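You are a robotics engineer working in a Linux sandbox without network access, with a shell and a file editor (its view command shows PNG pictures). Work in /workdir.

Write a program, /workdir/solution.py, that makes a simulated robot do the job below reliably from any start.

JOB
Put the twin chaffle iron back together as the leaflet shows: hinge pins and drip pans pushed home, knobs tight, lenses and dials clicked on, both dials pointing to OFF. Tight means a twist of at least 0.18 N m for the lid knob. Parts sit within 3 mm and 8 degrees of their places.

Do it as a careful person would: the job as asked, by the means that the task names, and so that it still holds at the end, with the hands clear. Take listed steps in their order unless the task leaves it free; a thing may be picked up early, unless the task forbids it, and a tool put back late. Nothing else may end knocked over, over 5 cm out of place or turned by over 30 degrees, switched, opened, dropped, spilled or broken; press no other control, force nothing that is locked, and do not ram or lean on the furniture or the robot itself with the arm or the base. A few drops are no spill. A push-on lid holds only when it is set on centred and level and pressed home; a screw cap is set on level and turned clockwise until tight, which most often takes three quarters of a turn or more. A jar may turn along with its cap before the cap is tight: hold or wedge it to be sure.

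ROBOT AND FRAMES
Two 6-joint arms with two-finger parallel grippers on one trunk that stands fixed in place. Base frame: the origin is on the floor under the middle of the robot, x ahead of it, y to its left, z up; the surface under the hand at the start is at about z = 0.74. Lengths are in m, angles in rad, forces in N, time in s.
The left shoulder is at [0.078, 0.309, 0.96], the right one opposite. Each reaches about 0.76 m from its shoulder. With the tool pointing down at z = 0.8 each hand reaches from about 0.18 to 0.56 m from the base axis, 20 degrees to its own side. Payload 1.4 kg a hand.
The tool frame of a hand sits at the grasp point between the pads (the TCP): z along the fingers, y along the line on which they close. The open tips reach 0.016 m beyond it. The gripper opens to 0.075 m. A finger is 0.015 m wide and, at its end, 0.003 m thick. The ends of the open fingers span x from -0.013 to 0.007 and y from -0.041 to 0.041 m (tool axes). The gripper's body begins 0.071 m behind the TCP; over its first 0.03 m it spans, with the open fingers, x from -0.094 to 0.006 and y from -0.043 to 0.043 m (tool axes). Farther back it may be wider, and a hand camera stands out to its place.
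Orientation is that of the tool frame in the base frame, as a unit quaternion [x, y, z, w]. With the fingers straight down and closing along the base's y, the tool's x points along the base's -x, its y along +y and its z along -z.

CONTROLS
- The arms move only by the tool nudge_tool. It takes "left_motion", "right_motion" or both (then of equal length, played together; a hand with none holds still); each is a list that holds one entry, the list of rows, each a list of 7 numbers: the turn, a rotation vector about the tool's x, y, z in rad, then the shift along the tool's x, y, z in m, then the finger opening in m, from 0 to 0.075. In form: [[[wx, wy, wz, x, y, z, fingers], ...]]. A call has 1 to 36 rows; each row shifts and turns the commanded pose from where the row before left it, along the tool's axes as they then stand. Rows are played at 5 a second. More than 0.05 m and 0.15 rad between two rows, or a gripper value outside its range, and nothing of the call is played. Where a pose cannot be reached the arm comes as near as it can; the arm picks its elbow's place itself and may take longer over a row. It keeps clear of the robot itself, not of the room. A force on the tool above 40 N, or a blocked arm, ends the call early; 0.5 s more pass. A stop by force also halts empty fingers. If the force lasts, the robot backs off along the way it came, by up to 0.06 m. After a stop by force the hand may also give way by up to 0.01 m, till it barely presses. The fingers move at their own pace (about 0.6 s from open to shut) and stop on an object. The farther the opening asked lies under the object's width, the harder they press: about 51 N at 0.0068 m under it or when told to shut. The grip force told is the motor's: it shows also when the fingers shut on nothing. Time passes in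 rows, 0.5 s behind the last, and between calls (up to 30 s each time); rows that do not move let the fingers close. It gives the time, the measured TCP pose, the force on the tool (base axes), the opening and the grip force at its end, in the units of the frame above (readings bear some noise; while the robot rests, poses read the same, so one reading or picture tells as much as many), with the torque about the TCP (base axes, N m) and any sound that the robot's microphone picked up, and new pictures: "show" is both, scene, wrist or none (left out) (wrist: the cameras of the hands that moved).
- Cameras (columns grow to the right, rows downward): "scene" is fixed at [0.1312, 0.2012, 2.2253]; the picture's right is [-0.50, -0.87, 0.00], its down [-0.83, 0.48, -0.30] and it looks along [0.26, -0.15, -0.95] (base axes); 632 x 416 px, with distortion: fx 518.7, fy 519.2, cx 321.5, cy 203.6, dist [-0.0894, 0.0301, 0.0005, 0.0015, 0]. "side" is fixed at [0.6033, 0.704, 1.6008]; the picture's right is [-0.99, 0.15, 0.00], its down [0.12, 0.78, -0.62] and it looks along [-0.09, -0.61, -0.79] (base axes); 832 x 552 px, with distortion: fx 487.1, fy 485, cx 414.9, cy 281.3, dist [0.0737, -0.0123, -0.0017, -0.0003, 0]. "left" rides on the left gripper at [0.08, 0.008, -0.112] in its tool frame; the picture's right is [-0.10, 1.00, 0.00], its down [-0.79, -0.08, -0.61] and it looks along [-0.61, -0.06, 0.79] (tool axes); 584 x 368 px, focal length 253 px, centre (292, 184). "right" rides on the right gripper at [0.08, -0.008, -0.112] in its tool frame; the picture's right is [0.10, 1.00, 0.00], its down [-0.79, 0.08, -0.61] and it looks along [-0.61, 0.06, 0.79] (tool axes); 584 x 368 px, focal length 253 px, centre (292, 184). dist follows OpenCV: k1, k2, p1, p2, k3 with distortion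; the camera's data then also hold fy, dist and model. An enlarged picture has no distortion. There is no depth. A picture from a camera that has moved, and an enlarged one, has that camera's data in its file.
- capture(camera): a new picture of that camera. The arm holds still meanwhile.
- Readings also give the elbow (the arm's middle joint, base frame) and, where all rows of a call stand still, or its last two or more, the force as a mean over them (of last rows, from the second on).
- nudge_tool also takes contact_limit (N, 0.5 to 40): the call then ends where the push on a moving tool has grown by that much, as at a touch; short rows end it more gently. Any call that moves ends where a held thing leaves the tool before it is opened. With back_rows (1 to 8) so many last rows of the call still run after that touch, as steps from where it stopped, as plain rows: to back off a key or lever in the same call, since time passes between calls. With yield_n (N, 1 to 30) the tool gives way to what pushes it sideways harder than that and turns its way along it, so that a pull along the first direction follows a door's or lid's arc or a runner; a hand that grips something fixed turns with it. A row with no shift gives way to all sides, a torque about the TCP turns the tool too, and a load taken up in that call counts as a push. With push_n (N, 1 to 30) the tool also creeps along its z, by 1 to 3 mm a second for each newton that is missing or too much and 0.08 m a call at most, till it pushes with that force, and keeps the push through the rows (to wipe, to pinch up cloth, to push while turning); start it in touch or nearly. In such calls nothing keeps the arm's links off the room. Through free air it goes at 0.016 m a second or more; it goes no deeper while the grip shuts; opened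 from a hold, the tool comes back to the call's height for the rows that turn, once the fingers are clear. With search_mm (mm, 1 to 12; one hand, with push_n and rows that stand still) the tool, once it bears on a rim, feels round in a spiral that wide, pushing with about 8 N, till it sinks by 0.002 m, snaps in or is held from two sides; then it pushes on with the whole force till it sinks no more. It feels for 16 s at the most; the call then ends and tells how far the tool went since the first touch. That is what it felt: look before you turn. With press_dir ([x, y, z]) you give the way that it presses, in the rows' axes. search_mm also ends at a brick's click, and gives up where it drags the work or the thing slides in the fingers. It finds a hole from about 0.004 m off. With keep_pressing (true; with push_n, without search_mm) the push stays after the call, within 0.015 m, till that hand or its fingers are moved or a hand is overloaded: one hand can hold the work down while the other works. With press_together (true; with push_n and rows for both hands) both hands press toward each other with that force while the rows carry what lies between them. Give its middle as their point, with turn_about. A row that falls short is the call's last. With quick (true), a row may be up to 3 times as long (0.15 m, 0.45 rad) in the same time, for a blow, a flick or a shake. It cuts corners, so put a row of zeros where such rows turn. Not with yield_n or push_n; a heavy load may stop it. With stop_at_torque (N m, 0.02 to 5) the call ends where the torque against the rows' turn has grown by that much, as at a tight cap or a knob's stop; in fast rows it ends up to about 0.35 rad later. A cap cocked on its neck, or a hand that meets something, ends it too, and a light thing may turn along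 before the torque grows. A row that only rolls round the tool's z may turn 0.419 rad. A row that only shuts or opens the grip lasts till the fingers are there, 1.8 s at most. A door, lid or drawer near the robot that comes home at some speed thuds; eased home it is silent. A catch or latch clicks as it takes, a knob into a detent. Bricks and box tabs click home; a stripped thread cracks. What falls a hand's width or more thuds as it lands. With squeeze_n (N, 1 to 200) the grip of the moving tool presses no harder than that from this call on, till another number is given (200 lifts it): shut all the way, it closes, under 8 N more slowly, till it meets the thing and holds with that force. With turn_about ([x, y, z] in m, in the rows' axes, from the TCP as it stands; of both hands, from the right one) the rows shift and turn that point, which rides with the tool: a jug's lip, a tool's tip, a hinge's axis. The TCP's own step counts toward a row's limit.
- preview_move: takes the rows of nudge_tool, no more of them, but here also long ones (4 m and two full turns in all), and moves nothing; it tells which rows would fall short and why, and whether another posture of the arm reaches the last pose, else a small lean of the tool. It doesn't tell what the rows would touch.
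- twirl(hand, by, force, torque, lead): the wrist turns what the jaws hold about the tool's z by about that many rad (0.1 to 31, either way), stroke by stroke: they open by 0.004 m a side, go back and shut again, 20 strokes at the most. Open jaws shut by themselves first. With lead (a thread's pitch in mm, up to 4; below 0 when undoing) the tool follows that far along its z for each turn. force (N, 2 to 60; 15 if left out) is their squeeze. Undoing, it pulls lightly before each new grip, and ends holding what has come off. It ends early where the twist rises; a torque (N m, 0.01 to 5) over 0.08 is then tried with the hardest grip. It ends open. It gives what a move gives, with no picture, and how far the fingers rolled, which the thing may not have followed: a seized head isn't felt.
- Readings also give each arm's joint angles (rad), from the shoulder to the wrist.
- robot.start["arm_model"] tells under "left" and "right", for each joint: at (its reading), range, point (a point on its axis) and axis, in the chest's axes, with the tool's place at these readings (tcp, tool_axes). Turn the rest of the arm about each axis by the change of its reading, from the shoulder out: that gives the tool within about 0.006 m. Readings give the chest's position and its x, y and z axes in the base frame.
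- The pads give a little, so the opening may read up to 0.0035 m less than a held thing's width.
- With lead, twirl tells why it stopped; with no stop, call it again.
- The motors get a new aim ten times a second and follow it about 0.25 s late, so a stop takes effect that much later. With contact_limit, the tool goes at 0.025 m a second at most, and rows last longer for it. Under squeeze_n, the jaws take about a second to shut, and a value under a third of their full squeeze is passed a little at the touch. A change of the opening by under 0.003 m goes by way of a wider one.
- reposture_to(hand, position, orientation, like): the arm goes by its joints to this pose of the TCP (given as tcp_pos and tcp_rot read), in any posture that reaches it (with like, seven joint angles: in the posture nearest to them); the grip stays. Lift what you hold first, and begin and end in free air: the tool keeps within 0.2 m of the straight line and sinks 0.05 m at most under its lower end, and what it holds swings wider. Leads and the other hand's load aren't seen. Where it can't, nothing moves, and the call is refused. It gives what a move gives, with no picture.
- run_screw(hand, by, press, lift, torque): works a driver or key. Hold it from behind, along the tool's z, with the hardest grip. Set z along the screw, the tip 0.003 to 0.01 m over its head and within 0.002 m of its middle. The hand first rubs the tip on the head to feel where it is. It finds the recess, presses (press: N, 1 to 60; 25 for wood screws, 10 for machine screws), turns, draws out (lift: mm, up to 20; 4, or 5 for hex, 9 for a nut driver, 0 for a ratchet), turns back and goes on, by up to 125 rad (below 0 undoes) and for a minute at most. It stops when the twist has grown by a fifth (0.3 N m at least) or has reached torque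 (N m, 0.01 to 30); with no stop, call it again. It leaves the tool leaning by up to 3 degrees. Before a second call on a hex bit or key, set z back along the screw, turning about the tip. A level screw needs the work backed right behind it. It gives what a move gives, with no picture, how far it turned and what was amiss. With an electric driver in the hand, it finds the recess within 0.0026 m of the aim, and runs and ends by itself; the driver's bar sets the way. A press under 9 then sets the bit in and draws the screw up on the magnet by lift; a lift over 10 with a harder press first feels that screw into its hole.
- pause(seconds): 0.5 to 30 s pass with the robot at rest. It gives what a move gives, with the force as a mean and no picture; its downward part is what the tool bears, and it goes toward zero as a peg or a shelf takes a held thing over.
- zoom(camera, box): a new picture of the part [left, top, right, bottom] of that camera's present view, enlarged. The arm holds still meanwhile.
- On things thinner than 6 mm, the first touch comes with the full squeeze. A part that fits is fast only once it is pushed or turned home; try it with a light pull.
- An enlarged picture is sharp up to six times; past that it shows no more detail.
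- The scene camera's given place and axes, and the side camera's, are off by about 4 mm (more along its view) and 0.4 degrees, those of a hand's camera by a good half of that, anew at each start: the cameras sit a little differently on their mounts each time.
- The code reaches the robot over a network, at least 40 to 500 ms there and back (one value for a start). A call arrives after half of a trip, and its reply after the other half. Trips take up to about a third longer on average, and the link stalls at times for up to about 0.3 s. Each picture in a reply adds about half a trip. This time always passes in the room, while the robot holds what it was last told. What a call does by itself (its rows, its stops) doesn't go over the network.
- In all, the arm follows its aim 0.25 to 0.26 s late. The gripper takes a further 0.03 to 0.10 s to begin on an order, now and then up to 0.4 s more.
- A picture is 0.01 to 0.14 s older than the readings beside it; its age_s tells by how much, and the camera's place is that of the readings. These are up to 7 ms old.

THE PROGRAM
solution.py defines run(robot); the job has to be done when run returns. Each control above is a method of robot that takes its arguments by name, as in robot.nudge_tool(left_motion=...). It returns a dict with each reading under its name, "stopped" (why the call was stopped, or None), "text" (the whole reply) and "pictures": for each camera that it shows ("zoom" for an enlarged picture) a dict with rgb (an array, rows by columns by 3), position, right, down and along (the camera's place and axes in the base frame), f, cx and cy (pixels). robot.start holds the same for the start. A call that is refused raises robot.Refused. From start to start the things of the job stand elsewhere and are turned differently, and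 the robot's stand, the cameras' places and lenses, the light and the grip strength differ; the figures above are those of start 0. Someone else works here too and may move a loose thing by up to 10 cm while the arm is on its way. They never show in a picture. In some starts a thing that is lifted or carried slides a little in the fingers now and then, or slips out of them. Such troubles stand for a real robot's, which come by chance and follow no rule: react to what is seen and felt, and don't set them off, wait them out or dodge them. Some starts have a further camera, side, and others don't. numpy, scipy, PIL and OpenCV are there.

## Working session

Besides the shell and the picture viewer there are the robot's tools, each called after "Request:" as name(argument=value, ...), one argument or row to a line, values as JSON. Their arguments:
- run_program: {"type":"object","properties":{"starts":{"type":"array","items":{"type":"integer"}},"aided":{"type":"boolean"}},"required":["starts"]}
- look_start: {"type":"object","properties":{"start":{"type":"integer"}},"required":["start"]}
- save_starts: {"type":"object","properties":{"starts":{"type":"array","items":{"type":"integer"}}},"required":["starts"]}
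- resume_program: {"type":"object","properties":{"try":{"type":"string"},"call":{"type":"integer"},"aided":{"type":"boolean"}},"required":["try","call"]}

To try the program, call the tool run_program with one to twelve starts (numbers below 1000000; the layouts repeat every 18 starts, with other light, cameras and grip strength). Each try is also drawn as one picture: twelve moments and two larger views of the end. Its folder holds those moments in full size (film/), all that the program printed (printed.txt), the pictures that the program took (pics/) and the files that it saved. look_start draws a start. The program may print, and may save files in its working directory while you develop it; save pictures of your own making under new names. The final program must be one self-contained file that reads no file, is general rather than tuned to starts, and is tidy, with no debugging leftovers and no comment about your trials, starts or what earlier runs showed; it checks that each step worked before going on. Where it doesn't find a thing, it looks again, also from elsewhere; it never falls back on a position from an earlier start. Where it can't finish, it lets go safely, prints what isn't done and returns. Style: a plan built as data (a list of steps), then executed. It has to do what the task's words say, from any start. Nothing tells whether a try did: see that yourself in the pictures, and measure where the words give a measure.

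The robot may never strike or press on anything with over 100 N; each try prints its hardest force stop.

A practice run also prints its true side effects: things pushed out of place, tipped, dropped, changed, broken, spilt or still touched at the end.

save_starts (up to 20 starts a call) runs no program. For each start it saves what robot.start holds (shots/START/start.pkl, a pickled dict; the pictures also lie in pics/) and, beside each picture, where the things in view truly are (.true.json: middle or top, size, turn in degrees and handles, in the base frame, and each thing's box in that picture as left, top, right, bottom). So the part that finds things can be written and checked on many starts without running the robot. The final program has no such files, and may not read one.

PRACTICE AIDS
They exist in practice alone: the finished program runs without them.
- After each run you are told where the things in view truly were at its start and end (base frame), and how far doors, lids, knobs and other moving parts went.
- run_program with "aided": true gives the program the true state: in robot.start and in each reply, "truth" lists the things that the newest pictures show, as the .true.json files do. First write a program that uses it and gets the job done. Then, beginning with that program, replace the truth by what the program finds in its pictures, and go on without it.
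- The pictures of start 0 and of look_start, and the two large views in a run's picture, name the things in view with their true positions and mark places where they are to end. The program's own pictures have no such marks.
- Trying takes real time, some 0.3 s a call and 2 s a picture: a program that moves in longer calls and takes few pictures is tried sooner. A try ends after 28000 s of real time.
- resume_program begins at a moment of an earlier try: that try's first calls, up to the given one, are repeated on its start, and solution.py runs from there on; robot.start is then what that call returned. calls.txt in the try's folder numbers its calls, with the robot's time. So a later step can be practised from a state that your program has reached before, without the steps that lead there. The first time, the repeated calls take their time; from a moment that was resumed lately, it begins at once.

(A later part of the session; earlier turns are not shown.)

```bash
cd /workdir; sed -n 1,125p src/k_skills.py; sed -n 315,511p src/k_skills.py
```

```text
# ---------------------------------------------------------------- skills

TIGHT = 0.26


def likeliest(fitting):
    """The fit near what was expected or, if that is poor and a wider search does clearly better, the fit from that."""
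    near = fitting(False)
    far = fitting(True) if near.seen < 0.62 else near
    if far.seen > 1.2 * near.seen + 0.03: note("wide", near.seen, far.seen, twist_between(near.pose, far.pose))
    return far if far.seen > 1.2 * near.seen + 0.03 else near


class Track:
    """The straight way of a part into a seat. An offset on it is two lengths across it and the way still to go."""

    def __init__(self, step, seat, base):
        self.step, self.seat, self.base, self.key = step, seat, base, np.array(step.key) * MM
        across = np.cross(step.way, (1, 0, 0) if step.way[2] else UP)
        self.axes = np.array([np.cross(step.way, across), across, -step.way])
        self.hover = np.array([0, 0, (step.entry + 3) * MM - (step.seat[:3, 3] - seat[:3, 3]) @ step.way])

    @property
    def way(self):
        return self.base[:3, :3] @ self.step.way

    def place(self, offset):
        return self.base @ shift(offset @ self.axes) @ self.seat

    def offset(self, pose):
        return self.axes @ (apply(inverse(self.base) @ pose, self.key) - apply(self.seat, self.key))

    def aside(self, misses, camera):
        """Where to try after so many misses: on a spiral, drawn out along the line of sight, for depth is seen least well."""
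        sight = self.axes[:2] @ unit(apply(inverse(self.base) @ self.place(self.hover), self.key) - (inverse(self.base) @ camera)[:3, 3])
        spiral = 0.6 * MM * math.sqrt(misses - 1) * np.array([math.cos(2.4 * misses), math.sin(2.4 * misses)])
        return spiral + 1.2 * sight * (sight @ spiral)


class Skills:
    """What the hands can do with the parts and the base. The quarry is the thing that a hand last went for."""
    SEEN, SEEN_IN_PLACE, SEEN_IN_HINGE = 0.25, 0.35, 0.45
    TOUCH = np.zeros(6)

    def __init__(self, robot):
        self.world = World(robot)
        self.hands = [Hand(robot, name, self.world) for name in ("left", "right")]
        self.planner, self.quarry = Planner(self.world, self.hands), None

    def use(self, hand):
        for other in self.hands:
            if other is not hand:
                other.park()

    # ---- looking

    def sight(self, hand, thing, shift_mm):
        """Measures a thing that stands free; gives its pose in the hand's present reckoning."""
        views, turn_deg = hand.close_views(thing.surround), shift_mm * MM / DEG / thing.kind.shape.radius
        if thing is self.world.base:
            return self.sight_base(hand, views)
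        standing = not thing.askew
        fit = hand.see(thing, views, *(((shift_mm, shift_mm, 0.1), (0.05, 0.05, turn_deg)) if standing else (shift_mm, 2)))
        note("sight", thing, views, fit, None)
        if fit.seen < self.SEEN:
            thing.unseen += 1
            raise Setback(f"the {thing.kind.name} is not where it was")
        if thing.kind in self.world.tumbled:
            told = self.world.right_side(thing, views, fit.pose)
            if told is not None and told[:3, 2] @ fit.pose[:3, 2] < 0:
                raise Setback(f"the {thing.kind.name} lies the other way up")
        thing.pose = level(fit.pose) if standing else fit.pose
        return fit.pose

    def sight_base(self, eye, views):
        """Measures the base in the views of an eye, a hand or the world's scene camera; gives its pose in that eye's reckoning."""
        fit = eye.see(self.world.base, views, (2, 2, 0.1), (0.05, 0.05, 0.7))
        note("base", self.world.base, views, fit, None)
        if fit.count < 40:
            return self.world.base.pose
        if fit.seen < self.SEEN:
            raise Setback("the base is not where it was")
        self.world.move(self.world.base, level(fit.pose))
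        return fit.pose

    def sight_load(self, hand, views, shift_mm=0.3, turn_deg=(0.7, 1.5, 0.7)):
        """Measures the part in the fingers anew, also allowing that it has slid."""
        fit = likeliest(lambda widely: hand.see_load(views, *(((4, 1, 4), (3, 7, 3)) if widely else (shift_mm, turn_deg))))
        note("load", hand.load, views, fit, None)
        if fit.seen < self.SEEN or hand.sag:
            raise Setback(f"the {hand.load.kind.name} has moved in the fingers")
        hand.hold(hand.load, fit.pose)

    def sight_track(self, hand, track):
        """Measures the base and the held part in the same pictures."""
        around_key = np.vstack([around(0.03, z, 8) + track.key for z in (0, 0.01)])
        views = hand.close_views(np.vstack([apply(hand.load.pose, np.vstack([around_key, hand.load.kind.shape.hull])),
                                            apply(self.world.base.pose @ track.step.seat, around_key)]))
        track.base = self.sight_base(hand, views)
        self.sight_load(hand, views)

    def sight_placed(self, eye, thing):
        """Measures a part on the base against the base; gives the fit and the base's pose in the eye's present reckoning."""
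        step, views = thing.step, eye.close_views(thing.surround)
        base = self.sight_base(eye, views)
        prior = base @ step.guided(inverse(self.world.base.pose) @ thing.pose)
        fit = likeliest(lambda widely: self.world.fit(thing, views, prior, step.leeway(base, prior, widely)))
        note("seated", thing, views, fit, None)
        if fit.seen < (self.SEEN_IN_HINGE if step.kind is PIN else self.SEEN_IN_PLACE):
            thing.unseen += fit.count > 25
            raise Setback(f"the {step} does not show in its place")
        fit.pose = base @ step.guided(inverse(base) @ fit.pose)
        self.world.move(thing, self.world.base.pose @ inverse(base) @ fit.pose)
        return fit, base

    def onlookers(self, thing):
        """Brings a hand to where it sees a thing, three times over and each time from another side."""
        for hand, pose in itertools.islice(self.planner.viewpoints(thing), 3):
            self.use(hand)
            hand.travel(pose, 0.06)
            yield hand

    def merit(self, thing, colours, fit):
    # ---- fitting

    def peck(self, hand, track, goal, force=0.0):
        """Takes the held part to an offset on its track, pressing it on with this force; gives the offset reached."""
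        free = not force and goal[2] > track.hover[2] - 1.5 * MM
        hand.glide(track.place(goal) @ inverse(hand.held), 0.004, wrench=None if free else np.r_[force * track.way, 0, 0, 0],
                   at=apply(hand.held, track.key))
        note("peck", goal, force, "found", track.offset(hand.load.pose))
        return track.offset(hand.load.pose)

    def insert(self, hand, step):
        """Lines the held part up before its seat, takes it in and lets it go."""
        thing, hand.heard, drift = hand.load, "", self.world.drift(step)
        track = Track(step, drift @ self.planner.best_seat(hand, step), self.world.base.pose)
        hand.travel(raised(track.place(track.hover), 0.04) @ inverse(hand.held))
        self.sight_track(hand, track)
        track = Track(step, drift @ self.planner.best_seat(hand, step, hand.load.pose), track.base)
        ready = track.place(track.hover + (0, 0, (2 + 5 * (step.finish == "shove")) * MM)) @ inverse(hand.held)
        if step.finish == "shove":
            hand.glide(raised(ready, 0.035))
        hand.settle(ready, 2.5 * MM)
        self.sight_track(hand, track)
        try:
            now = self.work_in(hand, track)
            if step.finish == "centre":
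                self.centre(hand, track, now)
            if step.finish == "click":
                self.click(hand, track, now)
            if step.kind is PIN:
                self.make_sure(hand, track, now)
        except Setback:
            if not hand.empty:
                self.withdraw(hand, step)
            elif step.finish == "shove" and track.offset(thing.pose)[2] < track.hover[2] / 2:
                thing.step = step
            raise
        thing.step, thing.fast = step, step.finish == "click"
        lying = track.place(np.array([0, 0, max(now[2], 0) * (step.finish in ("shove", "screw"))]))
        try:
            self.let_go(hand)
        finally:
            hand.unload()
            thing.pose = self.world.base.pose @ inverse(track.base) @ lying

    def work_in(self, hand, track):
        """Takes the held part in by short pecks, each a little aside if the last one stuck; gives the offset reached."""
        step, now = track.step, track.offset(hand.load.pose)
        for _ in range(3):
            if np.linalg.norm(now[:2]) > 1.0 * MM or abs(now[2] - track.hover[2]) > 2.5 * MM:
                now = self.peck(hand, track, track.hover)
        if np.linalg.norm(now[:2]) > 6 * MM:
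            raise Setback(f"the {step} cannot be lined up")
        misses, bias, aside, stride, deepest = 0, np.zeros(2), np.zeros(2), 8 * MM, now[2]
        while now[2] > step.slack * MM:
            before, goal = now, np.r_[aside + bias, max(now[2] - stride, (step.slack - 4.5) * MM)]
            now, stride = self.peck(hand, track, goal), 12 * MM
            bias = np.clip(bias + 0.35 * (aside - now[:2]), -2 * MM, 2 * MM)
            if now[2] > step.slack * MM and before[2] - now[2] < 0.6 * (before[2] - goal[2]):
                before, now = now, self.peck(hand, track, np.r_[0.5 * (now[:2] + aside), now[2] - MM], step.force)
                gained, deepest = min(before[2], deepest) - now[2], min(now[2], deepest)
                if gained < 2.5 * MM and now[2] > step.slack * MM:
                    misses, stride = misses + 1, 8 * MM
                    if misses > 15:
                        raise Setback(f"the {step} does not go in")
                    aside = track.aside(misses, hand.pose @ hand.mount)
                    self.peck(hand, track, np.r_[aside + bias, min(before[2] + 4 * MM, track.hover[2] + MM)])
                    if misses % 3 == 0 or step.kind is PIN:
                        self.sight_track(hand, track)
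                    now = track.offset(hand.load.pose)
            elif step.finish == "shove" and np.linalg.norm(now[:2] - aside) > 4.5 * MM:
                raise Setback(f"the {step} has swung aside")
        return now

    def make_sure(self, hand, track, now):
        """Checks that a pin which feels to be in has not rather slid past its lug or swivelled in the fingers."""
        views = hand.close_views(hand.load.surround)
        fits = [hand.see_load(views, 0.7, (0.7, 3, 0.7), swivel * DEG) for swivel in (0, -45, -30, -15, 15, 30, 45)]
        better = [fit for fit in fits if fit.seen > max(fits[0].seen + 0.12, 0.55) and fit.count > 100]
        if better:
            hand.hold(hand.load, max(better, key=lambda fit: fit.seen).pose)
            now = track.offset(hand.load.pose)
        note("SURE", now, *[f"{fit.seen:.2f}/{fit.count}" for fit in fits])
        if np.linalg.norm(now[:2]) > 5 * MM:
            raise Setback(f"the {track.step} has missed its hole")

    def centre(self, hand, track, now):
        """Sets a part that its seat does not guide down anew until it is in the middle."""
        bias = np.zeros(2)
        for _ in range(5):
            if np.linalg.norm(now[:2]) < 1.1 * MM:
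                break
            self.peck(hand, track, np.r_[bias, 4 * MM])
            now = self.peck(hand, track, np.r_[bias, -1.5 * MM])
            bias -= 0.5 * now[:2]

    def click(self, hand, track, now):
        """Presses the held part down harder and harder until it snaps on."""
        for force in (3, 6, 9, 12, 15):
            if "snap" not in hand.heard:
                self.peck(hand, track, np.r_[now[:2], 0], force)
        hand.glide(hand.pose, wrench=self.TOUCH)
        if "snap" not in hand.heard:
            raise Setback(f"the {track.step} does not click on")

    def shove(self, thing):
        """Pushes a part home with the shut fingertips."""
        step = thing.step

        def course(base, pose):
            way = base[:3, :3] @ step.way
            heel = pose @ np.r_[np.array(thing.kind.heel) * MM, 1]
            return heel[:3], way, ((base @ step.seat)[:3, 3] - pose[:3, 3]) @ way

        heel, way, distance = course(self.world.base.pose, thing.pose)
        hand, tool = self.planner.best_push(thing, heel, way, distance, 5 * MM)
        self.use(hand)
        hand.travel(raised(shift(-9 * MM * way) @ tool, 0.035), 0)
        fit, base = self.sight_placed(hand, thing)
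        seen, way, distance = course(base, fit.pose)
        start, home = shift(seen - heel - 8 * MM * way) @ tool, shift(seen - heel + distance * way) @ tool
        hand.settle(start, 1.5 * MM)
        hand.glide(home, 0.004, wrench=self.TOUCH)
        with contextlib.suppress(Setback):
            for force in (3, 6, 9, 12)[:3 + (thing.faults > 0)]:
                hand.follow([home] * 3, np.r_[force * way, 0, 0, 0], TIPS)
                note("shove", force, (apply(hand.pose, TIPS) - apply(home, TIPS)) @ base[:3, :3])
                if (apply(hand.pose, TIPS) - apply(home, TIPS)) @ way > (4 + force) * MM:
                    break
        hand.follow([home] * 2, self.TOUCH)
        thing.pose = shift(np.clip((apply(hand.pose, TIPS) - apply(start, TIPS)) @ way - 8 * MM, 0, distance) * way) @ thing.pose
        hand.glide(shift(-10 * MM * way) @ home, 0.006, wrench=self.TOUCH)
        hand.glide(raised(hand.pose, 0.035))

    def screw(self, thing):
        """Turns a knob clockwise by long strokes with a light squeeze and, once it resists, by short ones with a harder squeeze.

        The first stroke is made with open fingers, to tell the twist from the joints' friction.
        """
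        hand, grips = self.planner.best_stroke(thing)
        wide, yaw = thing.kind.grips.widths[0] + 4 * PLAY, yaw_of(thing.pose)

        def aim():
            fit, base = self.sight_placed(hand, thing)
            return flat_pose(*fit.pose[:2, 3], (base @ thing.step.seat)[2, 3] + 2 * MM, yaw) @ grips

        def stroke(tools, squeeze):
            hand.follow([tool for tool in tools[::-1] if np.linalg.norm(tool - tools[0]) < np.linalg.norm(hand.pose - tools[0])] + [tools[0]])
            if np.linalg.norm(apply(hand.pose, TIPS) - apply(tools[0], TIPS)) > 2 * MM:
                hand.settle(tools[0], 1.5 * MM)
            if squeeze:
                hand.grip(0, squeeze_n=squeeze)
                if hand.width < 0.02:
                    raise Setback(f"the fingers did not close on the {thing.step}")
            hand.follow(tools, np.r_[-1.5 * UP * (squeeze > 0), 0, 0, 0], inverse(grips[0])[:3, 3])
            moment = hand.reply[hand.name + "_moment"][2]
            note("turn", squeeze, moment, hand.width * 1e3, twist_between(tools[-1], hand.pose), hand.reply[hand.name + "_wrist_force"])
            hand.grip(wide)
            return moment

        self.use(hand)
        hand.travel(backed(thing.pose @ grips[0], 0.035), wide)
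        tools = aim()
        hand.settle(tools[0], 1.5 * MM)
        idle, twists, squeeze = stroke(tools, 0), [0.0], 0
        while sum(twist > TIGHT for twist in twists) < 2:
            if len(twists) * len(grips) > 500:
                raise Setback(f"the {thing.step} does not get tight")
            if twists[-1] < 0.1:
                squeeze = 14
                twists.append(stroke(tools, squeeze) - idle)
            else:
                tools, squeeze = aim(), np.clip(squeeze + 8 * (twists[-1] < 1.15 * TIGHT), 25, 46).item()
                twists.append(stroke(tools[-5:], squeeze) - idle)
        hand.glide(backed(hand.pose, 0.035), 0.006)

    def align(self, thing):
        """Shifts and turns a part on the base, keeping its height and lean, until it is seen to be in its place."""
        move, grips = self.planner.best_take(thing), thing.kind.grips
        if move is None:
            raise Setback(f"the {thing.step} cannot be gripped")
        hand = move.hand
        self.approach(hand, thing, grips.poses[move.grip], grips.openings[move.grip])
        hand.grip(0, squeeze_n=15)
        goal = hand.pose
        for _ in range(6):
            fit, base = self.sight_placed(hand, thing)
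            now, place = level(fit.pose), level(base @ thing.step.seat)
            off, before = twist_between(now, place), hand.pose
            note("align", off)
            if np.linalg.norm(off[:2]) < 0.8 * MM and abs(off[5]) < 2 * DEG or np.linalg.norm((goal - before)[:3, 3]) > 0.02:
                break
            goal = place @ inverse(now) @ goal
            hand.glide(goal, 0.003, wrench=self.TOUCH)
            change = twist_between(fit.pose, hand.pose @ inverse(before) @ fit.pose)
            self.world.move(thing, twisted(thing.pose, change * (1, 1, 0, 0, 0, 1)))
        hand.glide(hand.pose, wrench=self.TOUCH)
        self.let_go(hand)
```

```bash
cd /workdir; cat src/e_arm.py | sed -n 90,226p; ls; ls runs 2>/dev/null | tail -15
```

```text
        keep[self.PASSING] = 0.9 * math.exp(-distance / 0.4)
        self.state *= keep
        self.cover *= np.outer(keep, keep)
        self.cover[self.PASSING, self.PASSING] += np.diag(self.DRIFT ** 2 * (1 - keep[self.PASSING] ** 2))

    def update(self, joints, seen, info):
        """Takes in a tool pose that was seen with this information matrix."""
        before = self.state.copy()
        for _ in range(3):
            pose, slope = self.tool(joints)
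            gain = self.cover @ slope.T @ np.linalg.solve(info @ slope @ self.cover @ slope.T + np.eye(6), info)
            self.state = before + gain @ (twist_between(pose, seen) + slope @ (self.state - before))
        self.cover -= gain @ slope @ self.cover
        self.cover = 0.5 * (self.cover + self.cover.T) + np.diag(np.r_[[2e-4] * 6, np.zeros(36)] ** 2)


class Lag:
    """How far the joints stay behind their commands: a Kalman filter over their sags, their frictions and the load's weight."""
    SCATTER = np.diag([0.9e-3, 3e-3, 1.3e-3, 1.8e-3, 0.8e-3, 1e-3]) ** 2
    WOBBLE = spread(0.55, 0.11)
    DRIFT = np.diag(np.r_[0.5, 1.5, 1.5, 1.5, 0.5, 0.5, [0.2] * 6, 0] * 1e-3) ** 2

    def __init__(self):
        self.state = np.array([0, -2, -1.5, 0, 0, 0, 3.7, 13.5, 7.5, 6, 4.3, 5.5, 0]) * 1e-3
        self.cover = np.diag(np.array([1, 3, 3, 3, 1, 1, 1, 2, 2, 2, 1, 1, 0]) * 1e-3) ** 2

    def weigh(self, newtons, doubt):
        self.cover[-1] = self.cover[:, -1] = 0
        self.state[-1], self.cover[-1, -1] = newtons, doubt ** 2

    def learn(self, terms, lags, going, slope):
        """Takes in the lags of the joints that were going; the slope is that of the tool's pose by the joints."""
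        noise = np.linalg.inv(slope.T @ np.linalg.solve(self.WOBBLE, slope) + np.eye(6) / 0.04 ** 2) + self.SCATTER
        terms, miss = terms[going], (lags - terms @ self.state)[going]
        trust = np.linalg.inv(terms @ self.cover @ terms.T + noise[going][:, going])
        gain = self.cover @ terms.T @ trust / max(1.0, miss @ trust @ miss / 15)
        self.state += gain @ miss
        self.cover -= gain @ terms @ self.cover


class Arm:
    """Moves one arm in true poses, allowing for its hidden errors, soft joints and friction."""
    STILL = np.array([0.6, 1.0, 1.2, 2.0, 2.0, 3.0]) * 1e-3

    def __init__(self, robot, name):
        self.robot, self.name, self.side = robot, name, 1 if name == "left" else -1
        self.calibration, self.lag = Calibration(self.side), Lag()
        self.opening, self.joints, self.burden, self.heard = WIDE, None, np.zeros(3), ""
        self.read(robot.start)
        self.aim, self.in_step, self.jolted = self.joints.copy(), False, False

    def read(self, reply):
        pose = shift(np.array(reply[self.name + "_tcp_pos"], float))
        pose[:3, :3] = quaternion_turn(reply[self.name + "_tcp_rot"])
        joints = np.array(reply[self.name + "_joint angles"], float)[[0, 1, 3, 4, 5, 6]]
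        rough, points, axes = chain(self.side, joints)
        slope, trust = jacobian(points, axes, rough[:3, 3]), np.array([100, 100, 100, 2, 2, 2.0])
        joints += np.linalg.solve(slope.T * trust @ slope + np.eye(6), slope.T * trust @ twist_between(rough, pose))
        if self.joints is not None:
            self.calibration.moved(np.linalg.norm(joints - self.joints))
        self.joints, self.reply, self.width = joints, reply, float(reply[self.name + "_width"])

    @property
    def pose(self):
        return self.calibration.tool(self.joints)[0]

    def fall_in_step(self, joints):
        """Goes to these joint angles by an absolute move, after which the commanded pose is known."""
        pose = chain(self.side, joints)[0]
        self.read(self.robot.reposture_to(hand=self.name, position=pose[:3, 3].tolist(),
                                          orientation=[float(v) for v in turn_quaternion(pose[:3, :3])],
                                          like=np.insert(joints, 2, 0.0).tolist()))
        self.aim, self.in_step, self.jolted = joints.copy(), True, False

    def play(self, aims, opening=None, **options):
        """Plays commanded joint angles, a row each. A stop is a setback, and leaves the commanded pose only roughly known."""
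        self.opening = self.opening if opening is None else float(np.clip(opening, 0, WIDE))
        rows, last, before = [], self.aim, chain(self.side, self.aim)[0]
        for aim in np.clip(aims, JOINT_LOW + 0.003, JOINT_HIGH - 0.003):
            step = np.abs(aim - last)
            size = twist_between(before, chain(self.side, aim)[0])
            count = math.ceil(max(np.linalg.norm(size[:3]) / 0.044, np.linalg.norm(size[3:]) / 0.135, step.max() / 0.25, 1))
            for share in np.arange(1, count + 1) / count:
                pose = chain(self.side, last + share * (aim - last))[0]
                change = inverse(before) @ pose
                rows.append([*rotation_vector(change[:3, :3]).tolist(), *change[:3, 3].tolist(), self.opening])
                before = pose
            last = aim
        for first in range(0, len(rows), 36):
            more = options if first + 36 >= len(rows) else {}
            self.read(self.robot.nudge_tool(**{self.name + "_motion": [rows[first:first + 36]]}, **more))
            self.heard += "".join(row for row in self.reply["text"].splitlines() if row.startswith("heard"))
            short = "out of reach" in self.reply["text"]
            if self.reply["stopped"] or short:
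                self.aim, self.jolted = self.joints.copy(), True
                self.in_step = "now the measured one" in str(self.reply["stopped"])
                if self.reply["stopped"] or np.abs(last - self.joints).max() > 0.12:
                    raise Setback(f"the {self.name} arm was stopped: {self.reply['stopped'] or 'out of reach'}")
                return
        self.aim = last

    def tug(self, poses):
        """Passes true tool poses with the lead that the commands now have over the joints, so with the same pull."""
        self.play([self.calibration.joints(pose) + self.aim - self.joints for pose in poses])

    def yielding(self, joints, wrench, at):
        """How far the commanded joints must lead to put this force and torque on a point (in tool axes)."""
        pose, points, axes = chain(self.side, joints)
        return jacobian(points, axes, apply(pose, at)).T @ wrench / STIFFNESS

    def lag_terms(self, joints, ways):
        return np.c_[np.eye(6), np.diag(ways), self.yielding(joints, np.r_[UP, 0, 0, 0], self.burden)]

    def follow(self, poses, wrench=None, at=(0, 0, 0), **options):
        """Passes true tool poses, a row each, leading each joint by its lag in the way that it goes.

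        A wrench, built up over the first rows, presses on a point given in tool axes. With none the arm is
        in free air, and its lag is learnt.
        """
        if not self.in_step:
            self.fall_in_step(self.joints + self.lag.state[:6])
        aims, start, reached, ways = [], self.joints, self.joints, np.zeros(6)
        for i, pose in enumerate(poses):
            change = self.calibration.joints(pose) - reached
            going = np.abs(change) > self.STILL
            self.calibration.take_up_play(going * change)
            ways = np.where(going, np.sign(change), ways)
            reached = np.where(going, self.calibration.joints(pose), reached)
            push = 0 if wrench is None else self.yielding(reached, wrench, at) * min((i + 1) / min(len(poses), 6), 1)
            aims.append(reached + self.lag_terms(reached, ways) @ self.lag.state + push)
        self.play(aims + aims[-1:], **options)
        self.lag.cover += Lag.DRIFT * min(0.02 + np.linalg.norm(self.joints - start), 1)
        if wrench is None and apart(self.pose, poses[-1]) > 0.03:
            raise Setback(f"the {self.name} arm is held back")
        if wrench is None and ways.any() and not self.jolted:
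            pose, points, axes = chain(self.side, self.joints)
            self.lag.learn(self.lag_terms(self.joints, ways), self.aim - self.joints, ways != 0, jacobian(points, axes, pose[:3, 3]))
dev
pics
runs
shots
solution.py
src
start0
048_start306
048_start307
048_start309
049_start302
049_start307
050_start312
050_start313
050_start314
050_start315
050_start316
050_start317
050_start318
050_start319
050_start321
050_start327
```

```bash
cd /workdir/runs; ls 050_start327; head -5 050_start327/calls.txt | cut -c1-400; wc -l 050_start327/calls.txt; ls 050_start327/pics | sed -n 1,2000p | grep -E "^(5[4-9][0-9]|60[0-9])_.*png" | tr '\n' ' '; grep -l "^.*shove" */printed.txt | tail -20
```

```text
calls.txt
film
film.png
pics
printed.txt
solution.py
1 1.3 s reposture_to
2 3.3 s reposture_to
3 3.5 s capture
4 3.7 s zoom
5 3.9 s zoom
1134 050_start327/calls.txt
543_left.png 544_zoom.png 549_left.png 550_zoom.png 554_left.png 555_zoom.png 564_left.png 565_zoom.png 566_left.png 567_zoom.png 569_left.png 570_zoom.png 573_left.png 574_zoom.png 586_left.png 587_zoom.png 588_left.png 589_zoom.png 591_left.png 592_zoom.png 594_left.png 595_zoom.png 598_left.png 599_zoom.png 602_left.png 603_zoom.png 605_left.png 606_zoom.png 
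```

```bash
cd /workdir/runs; for f in $(grep -l "shove" */printed.txt | tail -14); do echo == $f; grep -E "shove|offset hinge|FAULT" $f | cut -c1-160 | head -40; done
```

```text
(no output)
```

```bash
cd /workdir/runs; ls -d 04[0-9]* | tr '\n' ' '; ls 049_start307 048_start309; cat 050_start327/printed.txt; grep -l "shove" */*.txt */*.log 2>/dev/null | tail -30; sed -n 500,600p 050_start327/calls.txt | awk '{printf "%s:%s ", $1, $4}'
```

```text
040_start36 040_start37 040_start38 040_start39 040_start40 040_start41 040_start42 040_start43 040_start44 041_start45 041_start46 041_start47 041_start48 041_start49 041_start50 041_start51 041_start52 041_start53 041_start58 041_start59 041_start61 042_start46 042_start47 042_start49 042_start50 042_start58 043_start100 043_start101 043_start102 043_start103 043_start104 043_start105 043_start106 043_start107 043_start108 043_start109 044_start200 044_start201 044_start202 044_start203 044_start204 044_start205 044_start206 044_start207 044_start208 044_start209 044_start210 044_start211 045_start101 045_start103 045_start105 045_start107 045_start108 045_start206 046_start105 047_start300 047_start301 047_start302 047_start303 047_start304 047_start305 047_start306 047_start307 047_start308 047_start309 047_start310 047_start311 048_start302 048_start306 048_start307 048_start309 049_start302 049_start307 048_start309:
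calls.txt
f
film
film.png
log.txt
o
pics
printed.txt
solution.py
w

049_start307:
calls.txt
f
film
film.png
log.txt
o
pics
printed.txt
solution.py
The iron is put together.
040_start38/log.txt
040_start39/log.txt
040_start40/log.txt
040_start41/log.txt
040_start42/log.txt
040_start43/log.txt
040_start44/log.txt
041_start45/log.txt
041_start46/log.txt
041_start47/log.txt
041_start48/log.txt
041_start49/log.txt
041_start50/log.txt
041_start51/log.txt
041_start52/log.txt
041_start53/log.txt
041_start58/log.txt
041_start59/log.txt
041_start61/log.txt
045_start101/log.txt
045_start103/log.txt
045_start105/log.txt
045_start107/log.txt
045_start108/log.txt
045_start206/log.txt
046_start105/log.txt
048_start302/log.txt
048_start306/log.txt
048_start307/log.txt
048_start309/log.txt
500:nudge_tool 501:nudge_tool 502:nudge_tool 503:capture 504:zoom 505:nudge_tool 506:nudge_tool 507:nudge_tool 508:nudge_tool 509:nudge_tool 510:nudge_tool 511:nudge_tool 512:nudge_tool 513:capture 514:zoom 515:capture 516:zoom 517:nudge_tool 518:capture 519:zoom 520:nudge_tool 521:capture 522:zoom 523:nudge_tool 524:nudge_tool 525:nudge_tool 526:nudge_tool 527:nudge_tool 528:nudge_tool 529:nudge_tool 530:nudge_tool 531:nudge_tool 532:nudge_tool 533:nudge_tool 534:capture 535:zoom 536:capture 537:zoom 538:nudge_tool 539:capture 540:zoom 541:nudge_tool 542:capture 543:zoom 544:nudge_tool 545:nudge_tool 546:capture 547:zoom 548:nudge_tool 549:nudge_tool 550:capture 551:zoom 552:nudge_tool 553:capture 554:zoom 555:nudge_tool 556:nudge_tool 557:nudge_tool 558:nudge_tool 559:nudge_tool 560:capture 561:zoom 562:nudge_tool 563:nudge_tool 564:nudge_tool 565:nudge_tool 566:nudge_tool 567:nudge_tool 568:nudge_tool 569:nudge_tool 570:nudge_tool 571:nudge_tool 572:nudge_tool 573:nudge_tool 574:nudge_tool 575:nudge_tool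 576:nudge_tool 577:nudge_tool 578:nudge_tool 579:nudge_tool 580:nudge_tool 581:nudge_tool 582:nudge_tool 583:nudge_tool 584:nudge_tool 585:nudge_tool 586:nudge_tool 587:nudge_tool 588:nudge_tool 589:nudge_tool 590:nudge_tool 591:nudge_tool 592:nudge_tool 593:nudge_tool 594:nudge_tool 595:nudge_tool 596:nudge_tool 597:nudge_tool 598:nudge_tool 599:capture 600:zoom 
```

```bash
cd /workdir/runs; for f in 048_start309 045_start101 045_start103 045_start107 045_start108 045_start206 046_start105 041_start45; do echo == $f; grep -E "shove|offset hinge|offset drip|FAULT" $f/log.txt | cut -c1-130 | head -48; done; cat /workdir/dev/build.py; ls /workdir/dev
```

```text
== 048_start309
  shove 3 [2.8 0.9 2.2]
  shove 6 [ 0.2 -0.3  2.5]
  shove 9 [-1.4 -0.6  1. ]
  offset hinge pin left [-8.7 -0.  -0. ] 0.0 -0.0 0.3
  offset hinge pin left [-5.4  0.   0. ] 0.0 -0.0 1.1
  FAULT hinge pin (right) aside t=592 call=278
  shove 3 [2.3 0.4 2.3]
  shove 6 [ 1.3 -0.1  0.7]
  shove 9 [-1.4 -0.2  0.4]
  shove 12 [-2.7 -0.5 -0.7]
  offset hinge pin left [-8.8 -0.   0. ] 0.0 0.0 0.3
  offset hinge pin left [-5.8  0.  -0. ] 0.0 -0.0 1.1
  FAULT hinge pin (right) aside t=634 call=299
  shove 3 [ 0.9 -0.7  1.6]
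  shove 6 [-0.9 -2.3  0.5]
  shove 9 [-2.1 -3.6  0.3]
  shove 12 [-4.6 -7.4 -3.3]
  offset hinge pin left [-7.3 -0.   0. ] 0.0 0.0 1.1
  offset hinge pin left [-3.5  0.   0. ] 0.0 0.0 1.3
  offset hinge pin left [-9.2 -0.  -0. ] 0.0 0.0 1.2
  offset hinge pin left [-3.1  0.   0. ] 0.0 -0.0 1.2
  offset hinge pin left [-9.1  0.   0. ] 0.0 -0.0 1.3
  offset hinge pin left [-2.6 -0.   0. ] 0.0 -0.0 1.1
== 045_start101
  shove 3 [ 3.2 -0.3  1.5]
  shove 6 [ 5.5 -0.9  1.8]
  shove 9 [ 8.9 -1.6  1.7]
  offset hinge pin left [ 0.3 -0.  -0. ] 0.0 -0.0 0.6
  shove 3 [-3.6  1.6  2.3]
  shove 6 [-5.2  1.1  2.3]
  shove 9 [-8.2  0.4  3.1]
  offset hinge pin right [ 1.1  0.  -0. ] 0.0 -0.0 0.6
  FAULT teal lid (left) aside t=1872 call=859
  FAULT yellow lid (right) aside t=2216 call=1017
  shove 3 [1.  2.4 1.5]
  shove 6 [0.9 3.7 1.7]
  shove 9 [-0.   5.1  1.8]
  offset drip pan left [-0. -0.  0.] 0.0 0.0 0.3
  shove 3 [-1.1  2.4  1.3]
  shove 6 [-0.9  3.7  1.6]
  shove 9 [0.  5.  1.4]
  offset drip pan right [ 0.  -0.2  0. ] 0.0 0.0 0.4
  offset hinge pin scene [-0.2  0.  -0. ] 0.0 0.0 1.7
  offset hinge pin scene [-0.  0. -0.] 0.0 0.0 1.9
  offset drip pan scene [-0.   0.3  0. ] 0.0 0.0 0.8
  offset drip pan scene [ 0.   0.2 -0. ] 0.0 0.0 0.8
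  offset hinge pin left [-0.3  0.   0. ] 0.0 -0.0 0.5
  offset hinge pin right [-0.1 -0.  -0. ] 0.0 0.0 0.5
== 045_start103
  shove 3 [-5.  -1.   0.3]
  shove 6 [-3.2 -1.2  0.2]
  shove 9 [ 6.5 -0.5  1.9]
  offset hinge pin left [0.5 0.  0. ] 0.0 0.0 0.6
  shove 3 [2.2 1.1 1.9]
  shove 6 [-4.   0.4  2.9]
  shove 9 [-6.1  0.3  2.8]
  offset hinge pin right [ 0.3 -0.  -0. ] 0.0 0.0 0.5
  FAULT teal lid (left) aside t=1748 call=756
  FAULT yellow lid (right) aside t=2076 call=910
  shove 3 [-1.4  0.9  1.8]
  shove 6 [-1.2  2.1  1.8]
  shove 9 [-0.9  4.   2.2]
  offset drip pan right [-0.   0.2 -0. ] 0.0 0.0 0.4
  shove 3 [-0.3  1.5 -0.8]
  shove 6 [ 0.1  2.9 -0.3]
  shove 9 [0.4 4.2 1.1]
  offset drip pan right [ 0.  -0.2 -0. ] 0.0 0.0 0.4
  offset hinge pin scene [-0.5 -0.   0. ] 0.0 0.0 1.1
  offset hinge pin scene [ 0.3 -0.   0. ] 0.0 -0.0 1.6
  offset drip pan scene [0.  1.7 0. ] 0.0 0.0 0.5
  offset drip pan scene [0. 0. 0.] 0.0 0.0 0.8
  offset hinge pin right [ 0. -0.  0.] 0.0 -0.0 0.5
  offset hinge pin right [0.2 0.  0. ] 0.0 0.0 0.4
== 045_start107
  shove 3 [3.2 2.3 3.2]
  shove 6 [5.7 2.5 3.2]
  shove 9 [9.  2.5 3.6]
  FAULT teal lid (left) aside t=1000 call=466
  offset hinge pin right [1.2 0.  0. ] 0.0 -0.0 0.7
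  shove 3 [-2.4  1.6  1.9]
  shove 6 [-5.5  0.6  1.7]
  shove 9 [-8.4  0.7  2. ]
  offset hinge pin right [ 1.4  0.  -0. ] 0.0 0.0 0.6
  FAULT teal lid (left) aside t=1358 call=631
  FAULT yellow lid (right) aside t=1688 call=780
  shove 3 [-1.4  1.7  2.6]
  shove 6 [-1.3  2.9  2.5]
  shove 9 [-1.3  4.2  2.8]
  offset drip pan right [ 0. -0.  0.] 0.0 0.0 0.4
  shove 3 [-0.2  1.4  0.3]
  shove 6 [-0.7  2.5  0.8]
  shove 9 [0.2 3.6 0.6]
  offset drip pan right [ 0.  -0.3 -0. ] 0.0 0.0 0.3
  offset hinge pin scene [-0.6 -0.   0. ] 0.0 -0.0 1.4
  offset hinge pin scene [0.8 0.  0. ] 0.0 -0.0 2.1
  offset drip pan scene [-0.   0.2 -0. ] 0.0 0.0 0.7
  offset drip pan scene [-0.   0.3  0. ] 0.0 0.0 1.2
  offset hinge pin right [0.5 0.  0. ] 0.0 0.0 0.5
  offset hinge pin right [0.4 0.  0. ] 0.0 0.0 0.4
  offset drip pan right [-0.   1.3 -0. ] 0.0 0.0 0.2
== 045_start108
  shove 3 [-11.4   3.   -4.1]
  shove 6 [-10.1   3.1  -2.4]
  shove 9 [-7.9  2.8 -2. ]
  offset hinge pin right [-8.7 -0.   0. ] 0.0 -0.0 0.9
  offset hinge pin right [-9.1  0.  -0. ] 0.0 -0.0 0.7
  FAULT hinge pin (left) aside t=1583 call=612
  shove 3 [-10.2   5.8   2.7]
  shove 6 [-8.5  5.3  3.7]
  shove 9 [-6.9  5.3  4.4]
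  offset hinge pin left [-13.2  -0.   -0. ] 0.0 -0.0 0.4
  offset hinge pin right [-9.  0.  0.] 0.0 -0.0 0.6
  FAULT hinge pin (left) aside t=1667 call=640
  shove 3 [0.4 1.9 3. ]
  shove 6 [2.  1.1 3.2]
  shove 9 [3.9 0.4 3.6]
  shove 12 [ 6.7 -0.8  4.5]
  offset hinge pin right [1.4 0.  0. ] 0.0 -0.0 0.9
  shove 3 [-3.3  0.3  0.9]
  shove 6 [-5.5  0.   0.5]
  shove 9 [-8.7 -0.1  1.5]
  offset hinge pin right [ 0.5  0.  -0. ] 0.0 -0.0 0.6
  FAULT teal lid (left) aside t=2289 call=895
  FAULT yellow lid (right) aside t=2543 call=999
  shove 3 [0.3 2.  0.8]
  shove 6 [0.8 3.2 0.5]
  shove 9 [1.6 4.8 0.7]
  offset drip pan right [-0.   0.4 -0. ] 0.0 0.0 0.4
  shove 3 [-0.4  1.9  3.2]
  shove 6 [0.2 3.2 3. ]
  shove 9 [0.4 4.6 3.2]
  offset drip pan right [-0.  -0.2  0. ] 0.0 0.0 0.4
  offset hinge pin scene [-0.2 -0.   0. ] 0.0 0.0 1.4
  offset hinge pin scene [ 1.3 -0.   0. ] 0.0 -0.0 2.5
  offset drip pan scene [-0.   0.5  0. ] 0.0 0.0 1.2
  offset drip pan scene [0.  0.5 0. ] 0.0 0.0 1.7
  offset hinge pin right [0.6 0.  0. ] 0.0 -0.0 0.5
  offset hinge pin right [0.3 0.  0. ] 0.0 0.0 0.6
  offset drip pan right [0.  1.5 0. ] 0.0 0.0 0.2
  offset drip pan right [0.  1.7 0. ] 0.0 0.0 0.2
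== 045_start206
  FAULT teal lid (left) aside t=647 call=289
  shove 3 [-0.8  0.1  2. ]
  shove 6 [3.2 1.3 2.3]
  shove 9 [ 4.4 -0.7  1.9]
  offset hinge pin right [ 0.8  0.  -0. ] 0.0 -0.0 0.7
  shove 3 [-2.2 -0.9  2.6]
  shove 6 [-2.8 -1.1  2. ]
  shove 9 [-4.1 -0.9  2.7]
  offset hinge pin right [ 0.3  0.  -0. ] 0.0 -0.0 0.4
  FAULT teal lid (left) aside t=1200 call=555
  FAULT yellow lid (right) aside t=1427 call=662
  shove 3 [ 1.   2.4 -3.2]
  shove 6 [ 0.7  4.8 -2.7]
  shove 9 [ 0.9  7.6 -2.9]
  offset drip pan right [-0.   0.3 -0. ] 0.0 0.0 0.4
  shove 3 [ 1.4  1.8 -0.1]
  shove 6 [1.5 2.8 0.2]
  shove 9 [1.6 3.8 0.3]
  offset drip pan right [ 0.  -0.5  0. ] 0.0 0.0 0.3
  offset hinge pin scene [-0.2 -0.   0. ] 0.0 0.0 0.4
  offset hinge pin scene [ 0.2 -0.  -0. ] 0.0 0.0 0.8
  offset drip pan scene [ 0.  -0.5 -0. ] 0.0 0.0 1.2
  offset drip pan scene [ 0.  -0.4  0. ] 0.0 0.0 1.4
  offset drip pan right [0.  0.3 0. ] 0.0 0.0 0.5
  offset drip pan right [-0.   0.5 -0. ] 0.0 0.0 0.5
== 046_start105
  shove 3 [-9.7  1.6  0.4]
  FAULT yellow lid (right) high t=2397 call=940
  FAULT yellow lid (right) high t=2487 call=976
  FAULT yellow lid (right) high t=2532 call=998
  FAULT yellow lid (right) high t=2599 call=1023
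  FAULT yellow lid (right) high t=2648 call=1045
  FAULT yellow lid (right) high t=2698 call=1067
  FAULT yellow lid (right) high t=2744 call=1089
== 041_start45
  shove 3 [-5.1  0.6  1.6]
  shove 6 [-3.3  0.5  1.9]
  shove 9 [-0.2  0.1  2.3]
  offset hinge pin left [-5.2 -0.   0. ] 0.0 -0.0 0.6
  offset hinge pin left [-4.7  0.   0. ] 0.0 -0.0 0.6
  FAULT hinge pin (left) aside t=1012 call=447
  shove 3 [3.6 0.3 3.5]
  shove 6 [ 5.2 -0.3  3.5]
  shove 9 [ 8.6 -0.6  3.6]
  shove 12 [10.2 -0.8  3.9]
  offset hinge pin left [ 0.4  0.  -0. ] 0.0 0.0 0.5
  shove 3 [-2.9 -0.3 -0.3]
  shove 6 [-5.5 -1.1  0.6]
  shove 9 [-7.7 -2.3  1.3]
  offset hinge pin right [ 1.3  0.  -0. ] 0.0 0.0 0.6
  FAULT teal lid (left) aside t=1396 call=614
  FAULT yellow lid (right) aside t=1684 call=735
  shove 3 [-0.   2.1  0.7]
  shove 6 [-0.4  3.1  0.8]
  shove 9 [-0.6  4.7  1.1]
  offset drip pan left [-0. -0. -0.] 0.0 0.0 0.4
  shove 3 [0.1 2.2 0.2]
  shove 6 [0.  3.4 0.9]
  shove 9 [0.4 4.9 0.7]
  offset drip pan right [-0.  -0.2  0. ] 0.0 0.0 0.4
  offset hinge pin scene [-0.1  0.   0. ] 0.0 0.0 0.4
  offset hinge pin scene [-0.1  0.  -0. ] 0.0 0.0 0.5
  offset drip pan scene [-0.  -0.1  0. ] 0.0 0.0 1.1
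  offset drip pan scene [-0.  -0.2 -0. ] 0.0 0.0 1.2
  offset drip pan left [ 0.   1.7 -0. ] 0.0 0.0 0.2
  offset drip pan left [-0.   1.2  0. ] 0.0 0.0 0.2
import ast,glob,re,sys
src=''.join(open(f).read() for f in sorted(glob.glob('/workdir/src/[a-z]_*.py')))
L=src.split('\n'); drop=set()
def isnote(n): return isinstance(n,ast.Expr) and isinstance(n.value,ast.Call) and getattr(n.value.func,'id','')=='note'
for n in ast.walk(ast.parse(src)):
    if isnote(n) or isinstance(n,ast.If) and not n.orelse and all(map(isnote,n.body)): drop|=set(range(n.lineno-1,n.end_lineno))
out='\n'.join(l for i,l in enumerate(L) if i not in drop)
assert 'note(' not in out
T=ast.parse(out)
# unused names
for f in ast.walk(T):
    if isinstance(f,ast.FunctionDef):
        st={n.id for n in ast.walk(f) if isinstance(n,ast.Name) and isinstance(n.ctx,ast.Store)}|{a.arg for a in f.args.args}
        ld={n.id for n in ast.walk(f) if isinstance(n,ast.Name) and isinstance(n.ctx,ast.Load)}
        u=st-ld-{'_','self'}
        if u: print('unused in',f.name,u)
for n in ast.walk(T):
    names=[n.name] if isinstance(n,(ast.FunctionDef,ast.ClassDef)) else [n.attr] if isinstance(n,ast.Attribute) and isinstance(n.ctx,ast.Store) else [n.id] if isinstance(n,ast.Name) and isinstance(n.ctx,ast.Store) and n.id.isupper() else [(a.asname or a.name) for a in n.names] if isinstance(n,(ast.Import,ast.ImportFrom)) else []
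    for k in names:
        if len(re.findall(r'\b'+k+r'\b',out))<2 and not k.startswith('__'): print('once',k)
print(len(out.split('\n')),'lines; longest',max(map(len,out.split('\n'))), 'over 130:',sum(len(l)>130 for l in out.split('\n')))
open(sys.argv[1] if len(sys.argv)>1 else '/workdir/solution.py','w').write(out)
b.sh
build.py
cfg.json
chk.py
common.py
cp.py
cu.py
dims.pkl
dims1.py
dims2.py
e1.py
e10.py
e11.py
e12.py
e13.py
e14.py
e2.py
e3.py
e4.py
e40.py
e41.py
e42.py
e43.py
e44.py
e45.py
e46.py
e47.py
e48.py
e49.py
e5.py
e50.py
e51.py
e52.py
e53.py
e54.py
e55.py
e56.py
e57.py
e6.py
e60.py
e61.py
e62.py
e7.py
e8.py
e9.py
ed.py
f1.py
f2.py
f3.py
fing.py
fing2.py
fit0.py
fl.py
fr.py
go.sh
hooks.py
k.py
k2.py
k3.py
k4.py
kin.py
l1.py
l2.py
lay.py
lay2.py
lib0.py
loc0.py
m.sh
meas.py
mon.sh
o.py
p1.py
p2.py
p3.py
p4.py
p5.py
pp.py
q1.py
q2.py
q3.py
q4.py
q5.py
q6.py
q7.py
q8.py
q9.py
r1.py
r10.py
r7.py
r8.py
r9.py
rp.py
sh0.py
sum.sh
t.py
t1.py
t2.py
t3.py
tools.py
u1.py
u2.py
u3.py
u4.py
u5.py
u6.py
u7.py
u8.py
v.py
v1.py
v2.py
v3.py
```

```bash
cd /workdir; grep -n "def best_push" -A32 src/j_planner.py; grep -n "def viewpoints" -A25 src/j_planner.py; grep -n "PIN" -B1 -A3 src/f_parts.py | head -60
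```

```text
132:    def best_push(self, thing, point, way, distance, depth):
133-        """The hand and its first pose for pushing a thing at this point by this distance along the way."""
134-        family, best = touches(point, way, depth), []
135-        for hand in self.hands:
136-            costs = family.costs
137-            for along in (-8 * MM, distance / 2, distance + 3 * MM):
138-                costs = self.costs(hand, shift(along * way) @ family.poses, family.widths, self.world.solids(thing), costs)
139-            best.append(Move(costs.min(), hand, thing, costs.argmin()))
140-        best = cheapest(best)
141-        if best is None:
142-            raise Setback(f"the {thing.step} cannot be pushed")
143-        note("push", best.hand.name, round(best.cost, 1), round(distance / MM, 1))
144-        return best.hand, family.poses[best.grip]
145-
146-    def best_stroke(self, thing):
147-        """The hand and the row of grips, in a round thing's frame, by which it is turned clockwise farthest at a time."""
148-        grips, best = thing.kind.grips, []
149-        for hand in self.hands:
150-            costs = self.costs(hand, thing.pose @ grips.poses, grips.widths + 4 * PLAY, self.world.solids(thing), grips.costs)
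151-            for count in range(3, 16):
152-                runs = (np.arange(len(ANY))[:, None] - np.arange(count)) % len(ANY)
153-                runs = np.arange(len(costs)).reshape(len(ANY), -1)[runs].swapaxes(1, 2).reshape(-1, count)
154-                scores = costs[runs].max(1) + costs[runs].mean(1) + 40 / (count - 1)
155-                best.append(Move(scores.min(), hand, thing, runs[scores.argmin()]))
156-        best = cheapest(best)
157-        if best is None:
158-            raise Setback(f"the {thing.step} cannot be turned")
159-        note("stroke", best.hand.name, round(best.cost, 1), len(best.grip))
160-        span = (len(best.grip) - 1) * 10
161-        return best.hand, turn(2, -np.linspace(0, span, math.ceil(span / 7.4) + 1) * DEG) @ grips.poses[best.grip[0]]
162-
163-    def viewpoints(self, thing):
164-        """Hands with poses from which they see a thing from above, the best first and each from another side."""
163:    def viewpoints(self, thing):
164-        """Hands with poses from which they see a thing from above, the best first and each from another side."""
165-        top = apply(thing.pose, thing.kind.shape.hull).max(0)[2]
166-        family, choices = grips((np.r_[thing.pose[:2, 3], top + 0.04] / MM, 60, ANY, 0, 0)), []
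167-        for hand in self.hands:
168-            costs = self.costs(hand, family.poses, family.widths, self.world.solids(), family.costs)
169-            choices += [(cost, hand, pose) for cost, pose in zip(costs, family.poses) if cost < 20]
170-        while choices:
171-            _, hand, pose = min(choices, key=lambda choice: choice[0])
172-            yield hand, pose
173-            choices = [choice for choice in choices if choice[2][:3, 1] @ pose[:3, 1] < 0.6]
174-
175-    # ---- moves over the table
176-
177-    def lane(self, step):
178-        """The room that a part and the hand need before the seat."""
179-        base = self.world.base.pose
180-        return swept(step.kind.shape, base @ step.seat, base @ shift(-step.way * (step.entry + 50) * MM) @ step.seat)
181-
182-    def stopovers(self, thing, zones):
183-        """Poses on the table where the thing would stand well clear of the edge, of these zones and of all else."""
184-        x, y, yaw = mesh(np.arange(0.2, 0.66, 0.02), np.arange(-0.6, 0.61, 0.025), np.arange(0, 360, 20) * DEG).T
185-        poses = flat_pose(x, y, TABLE, yaw)
186-        corners = thing.kind.shape.hull[:, :2]
187-        corners = np.vstack([corners[ConvexHull(corners).vertices], [0, 0]])
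188-        free = np.zeros((500, 800), np.uint8)
266-                for colour in ("teal", "yellow"))
267:PIN = Kind("hinge pin", pin_shape(), 2 * math.pi,
268-           grips(((-23, 0, 3.5), 18, ACROSS, 0, 0.5), ((-22, 0, 12.6), 18, ALONG, 0, 2),
269-                 *(((-23, side, 6.3), 16, ACROSS, 30 * side, 0) for side in (1, -1))),
270-           joined(pinches(mesh((2, 18), [0], [6]), 1, (8, 16, 30)), pinches(mesh((2, 18), [0], [9]), 1, (2, 12), 5),
--
282-LENS = can_kind("lamp lens", "amber", 8, 13.6, 4, 3.6)
283:CANS, DISCS, TWO_SIDED = (KNOB, DIAL, LENS), (LOWER, UPPER, TEAL, YELLOW), (RING, PIN)
```

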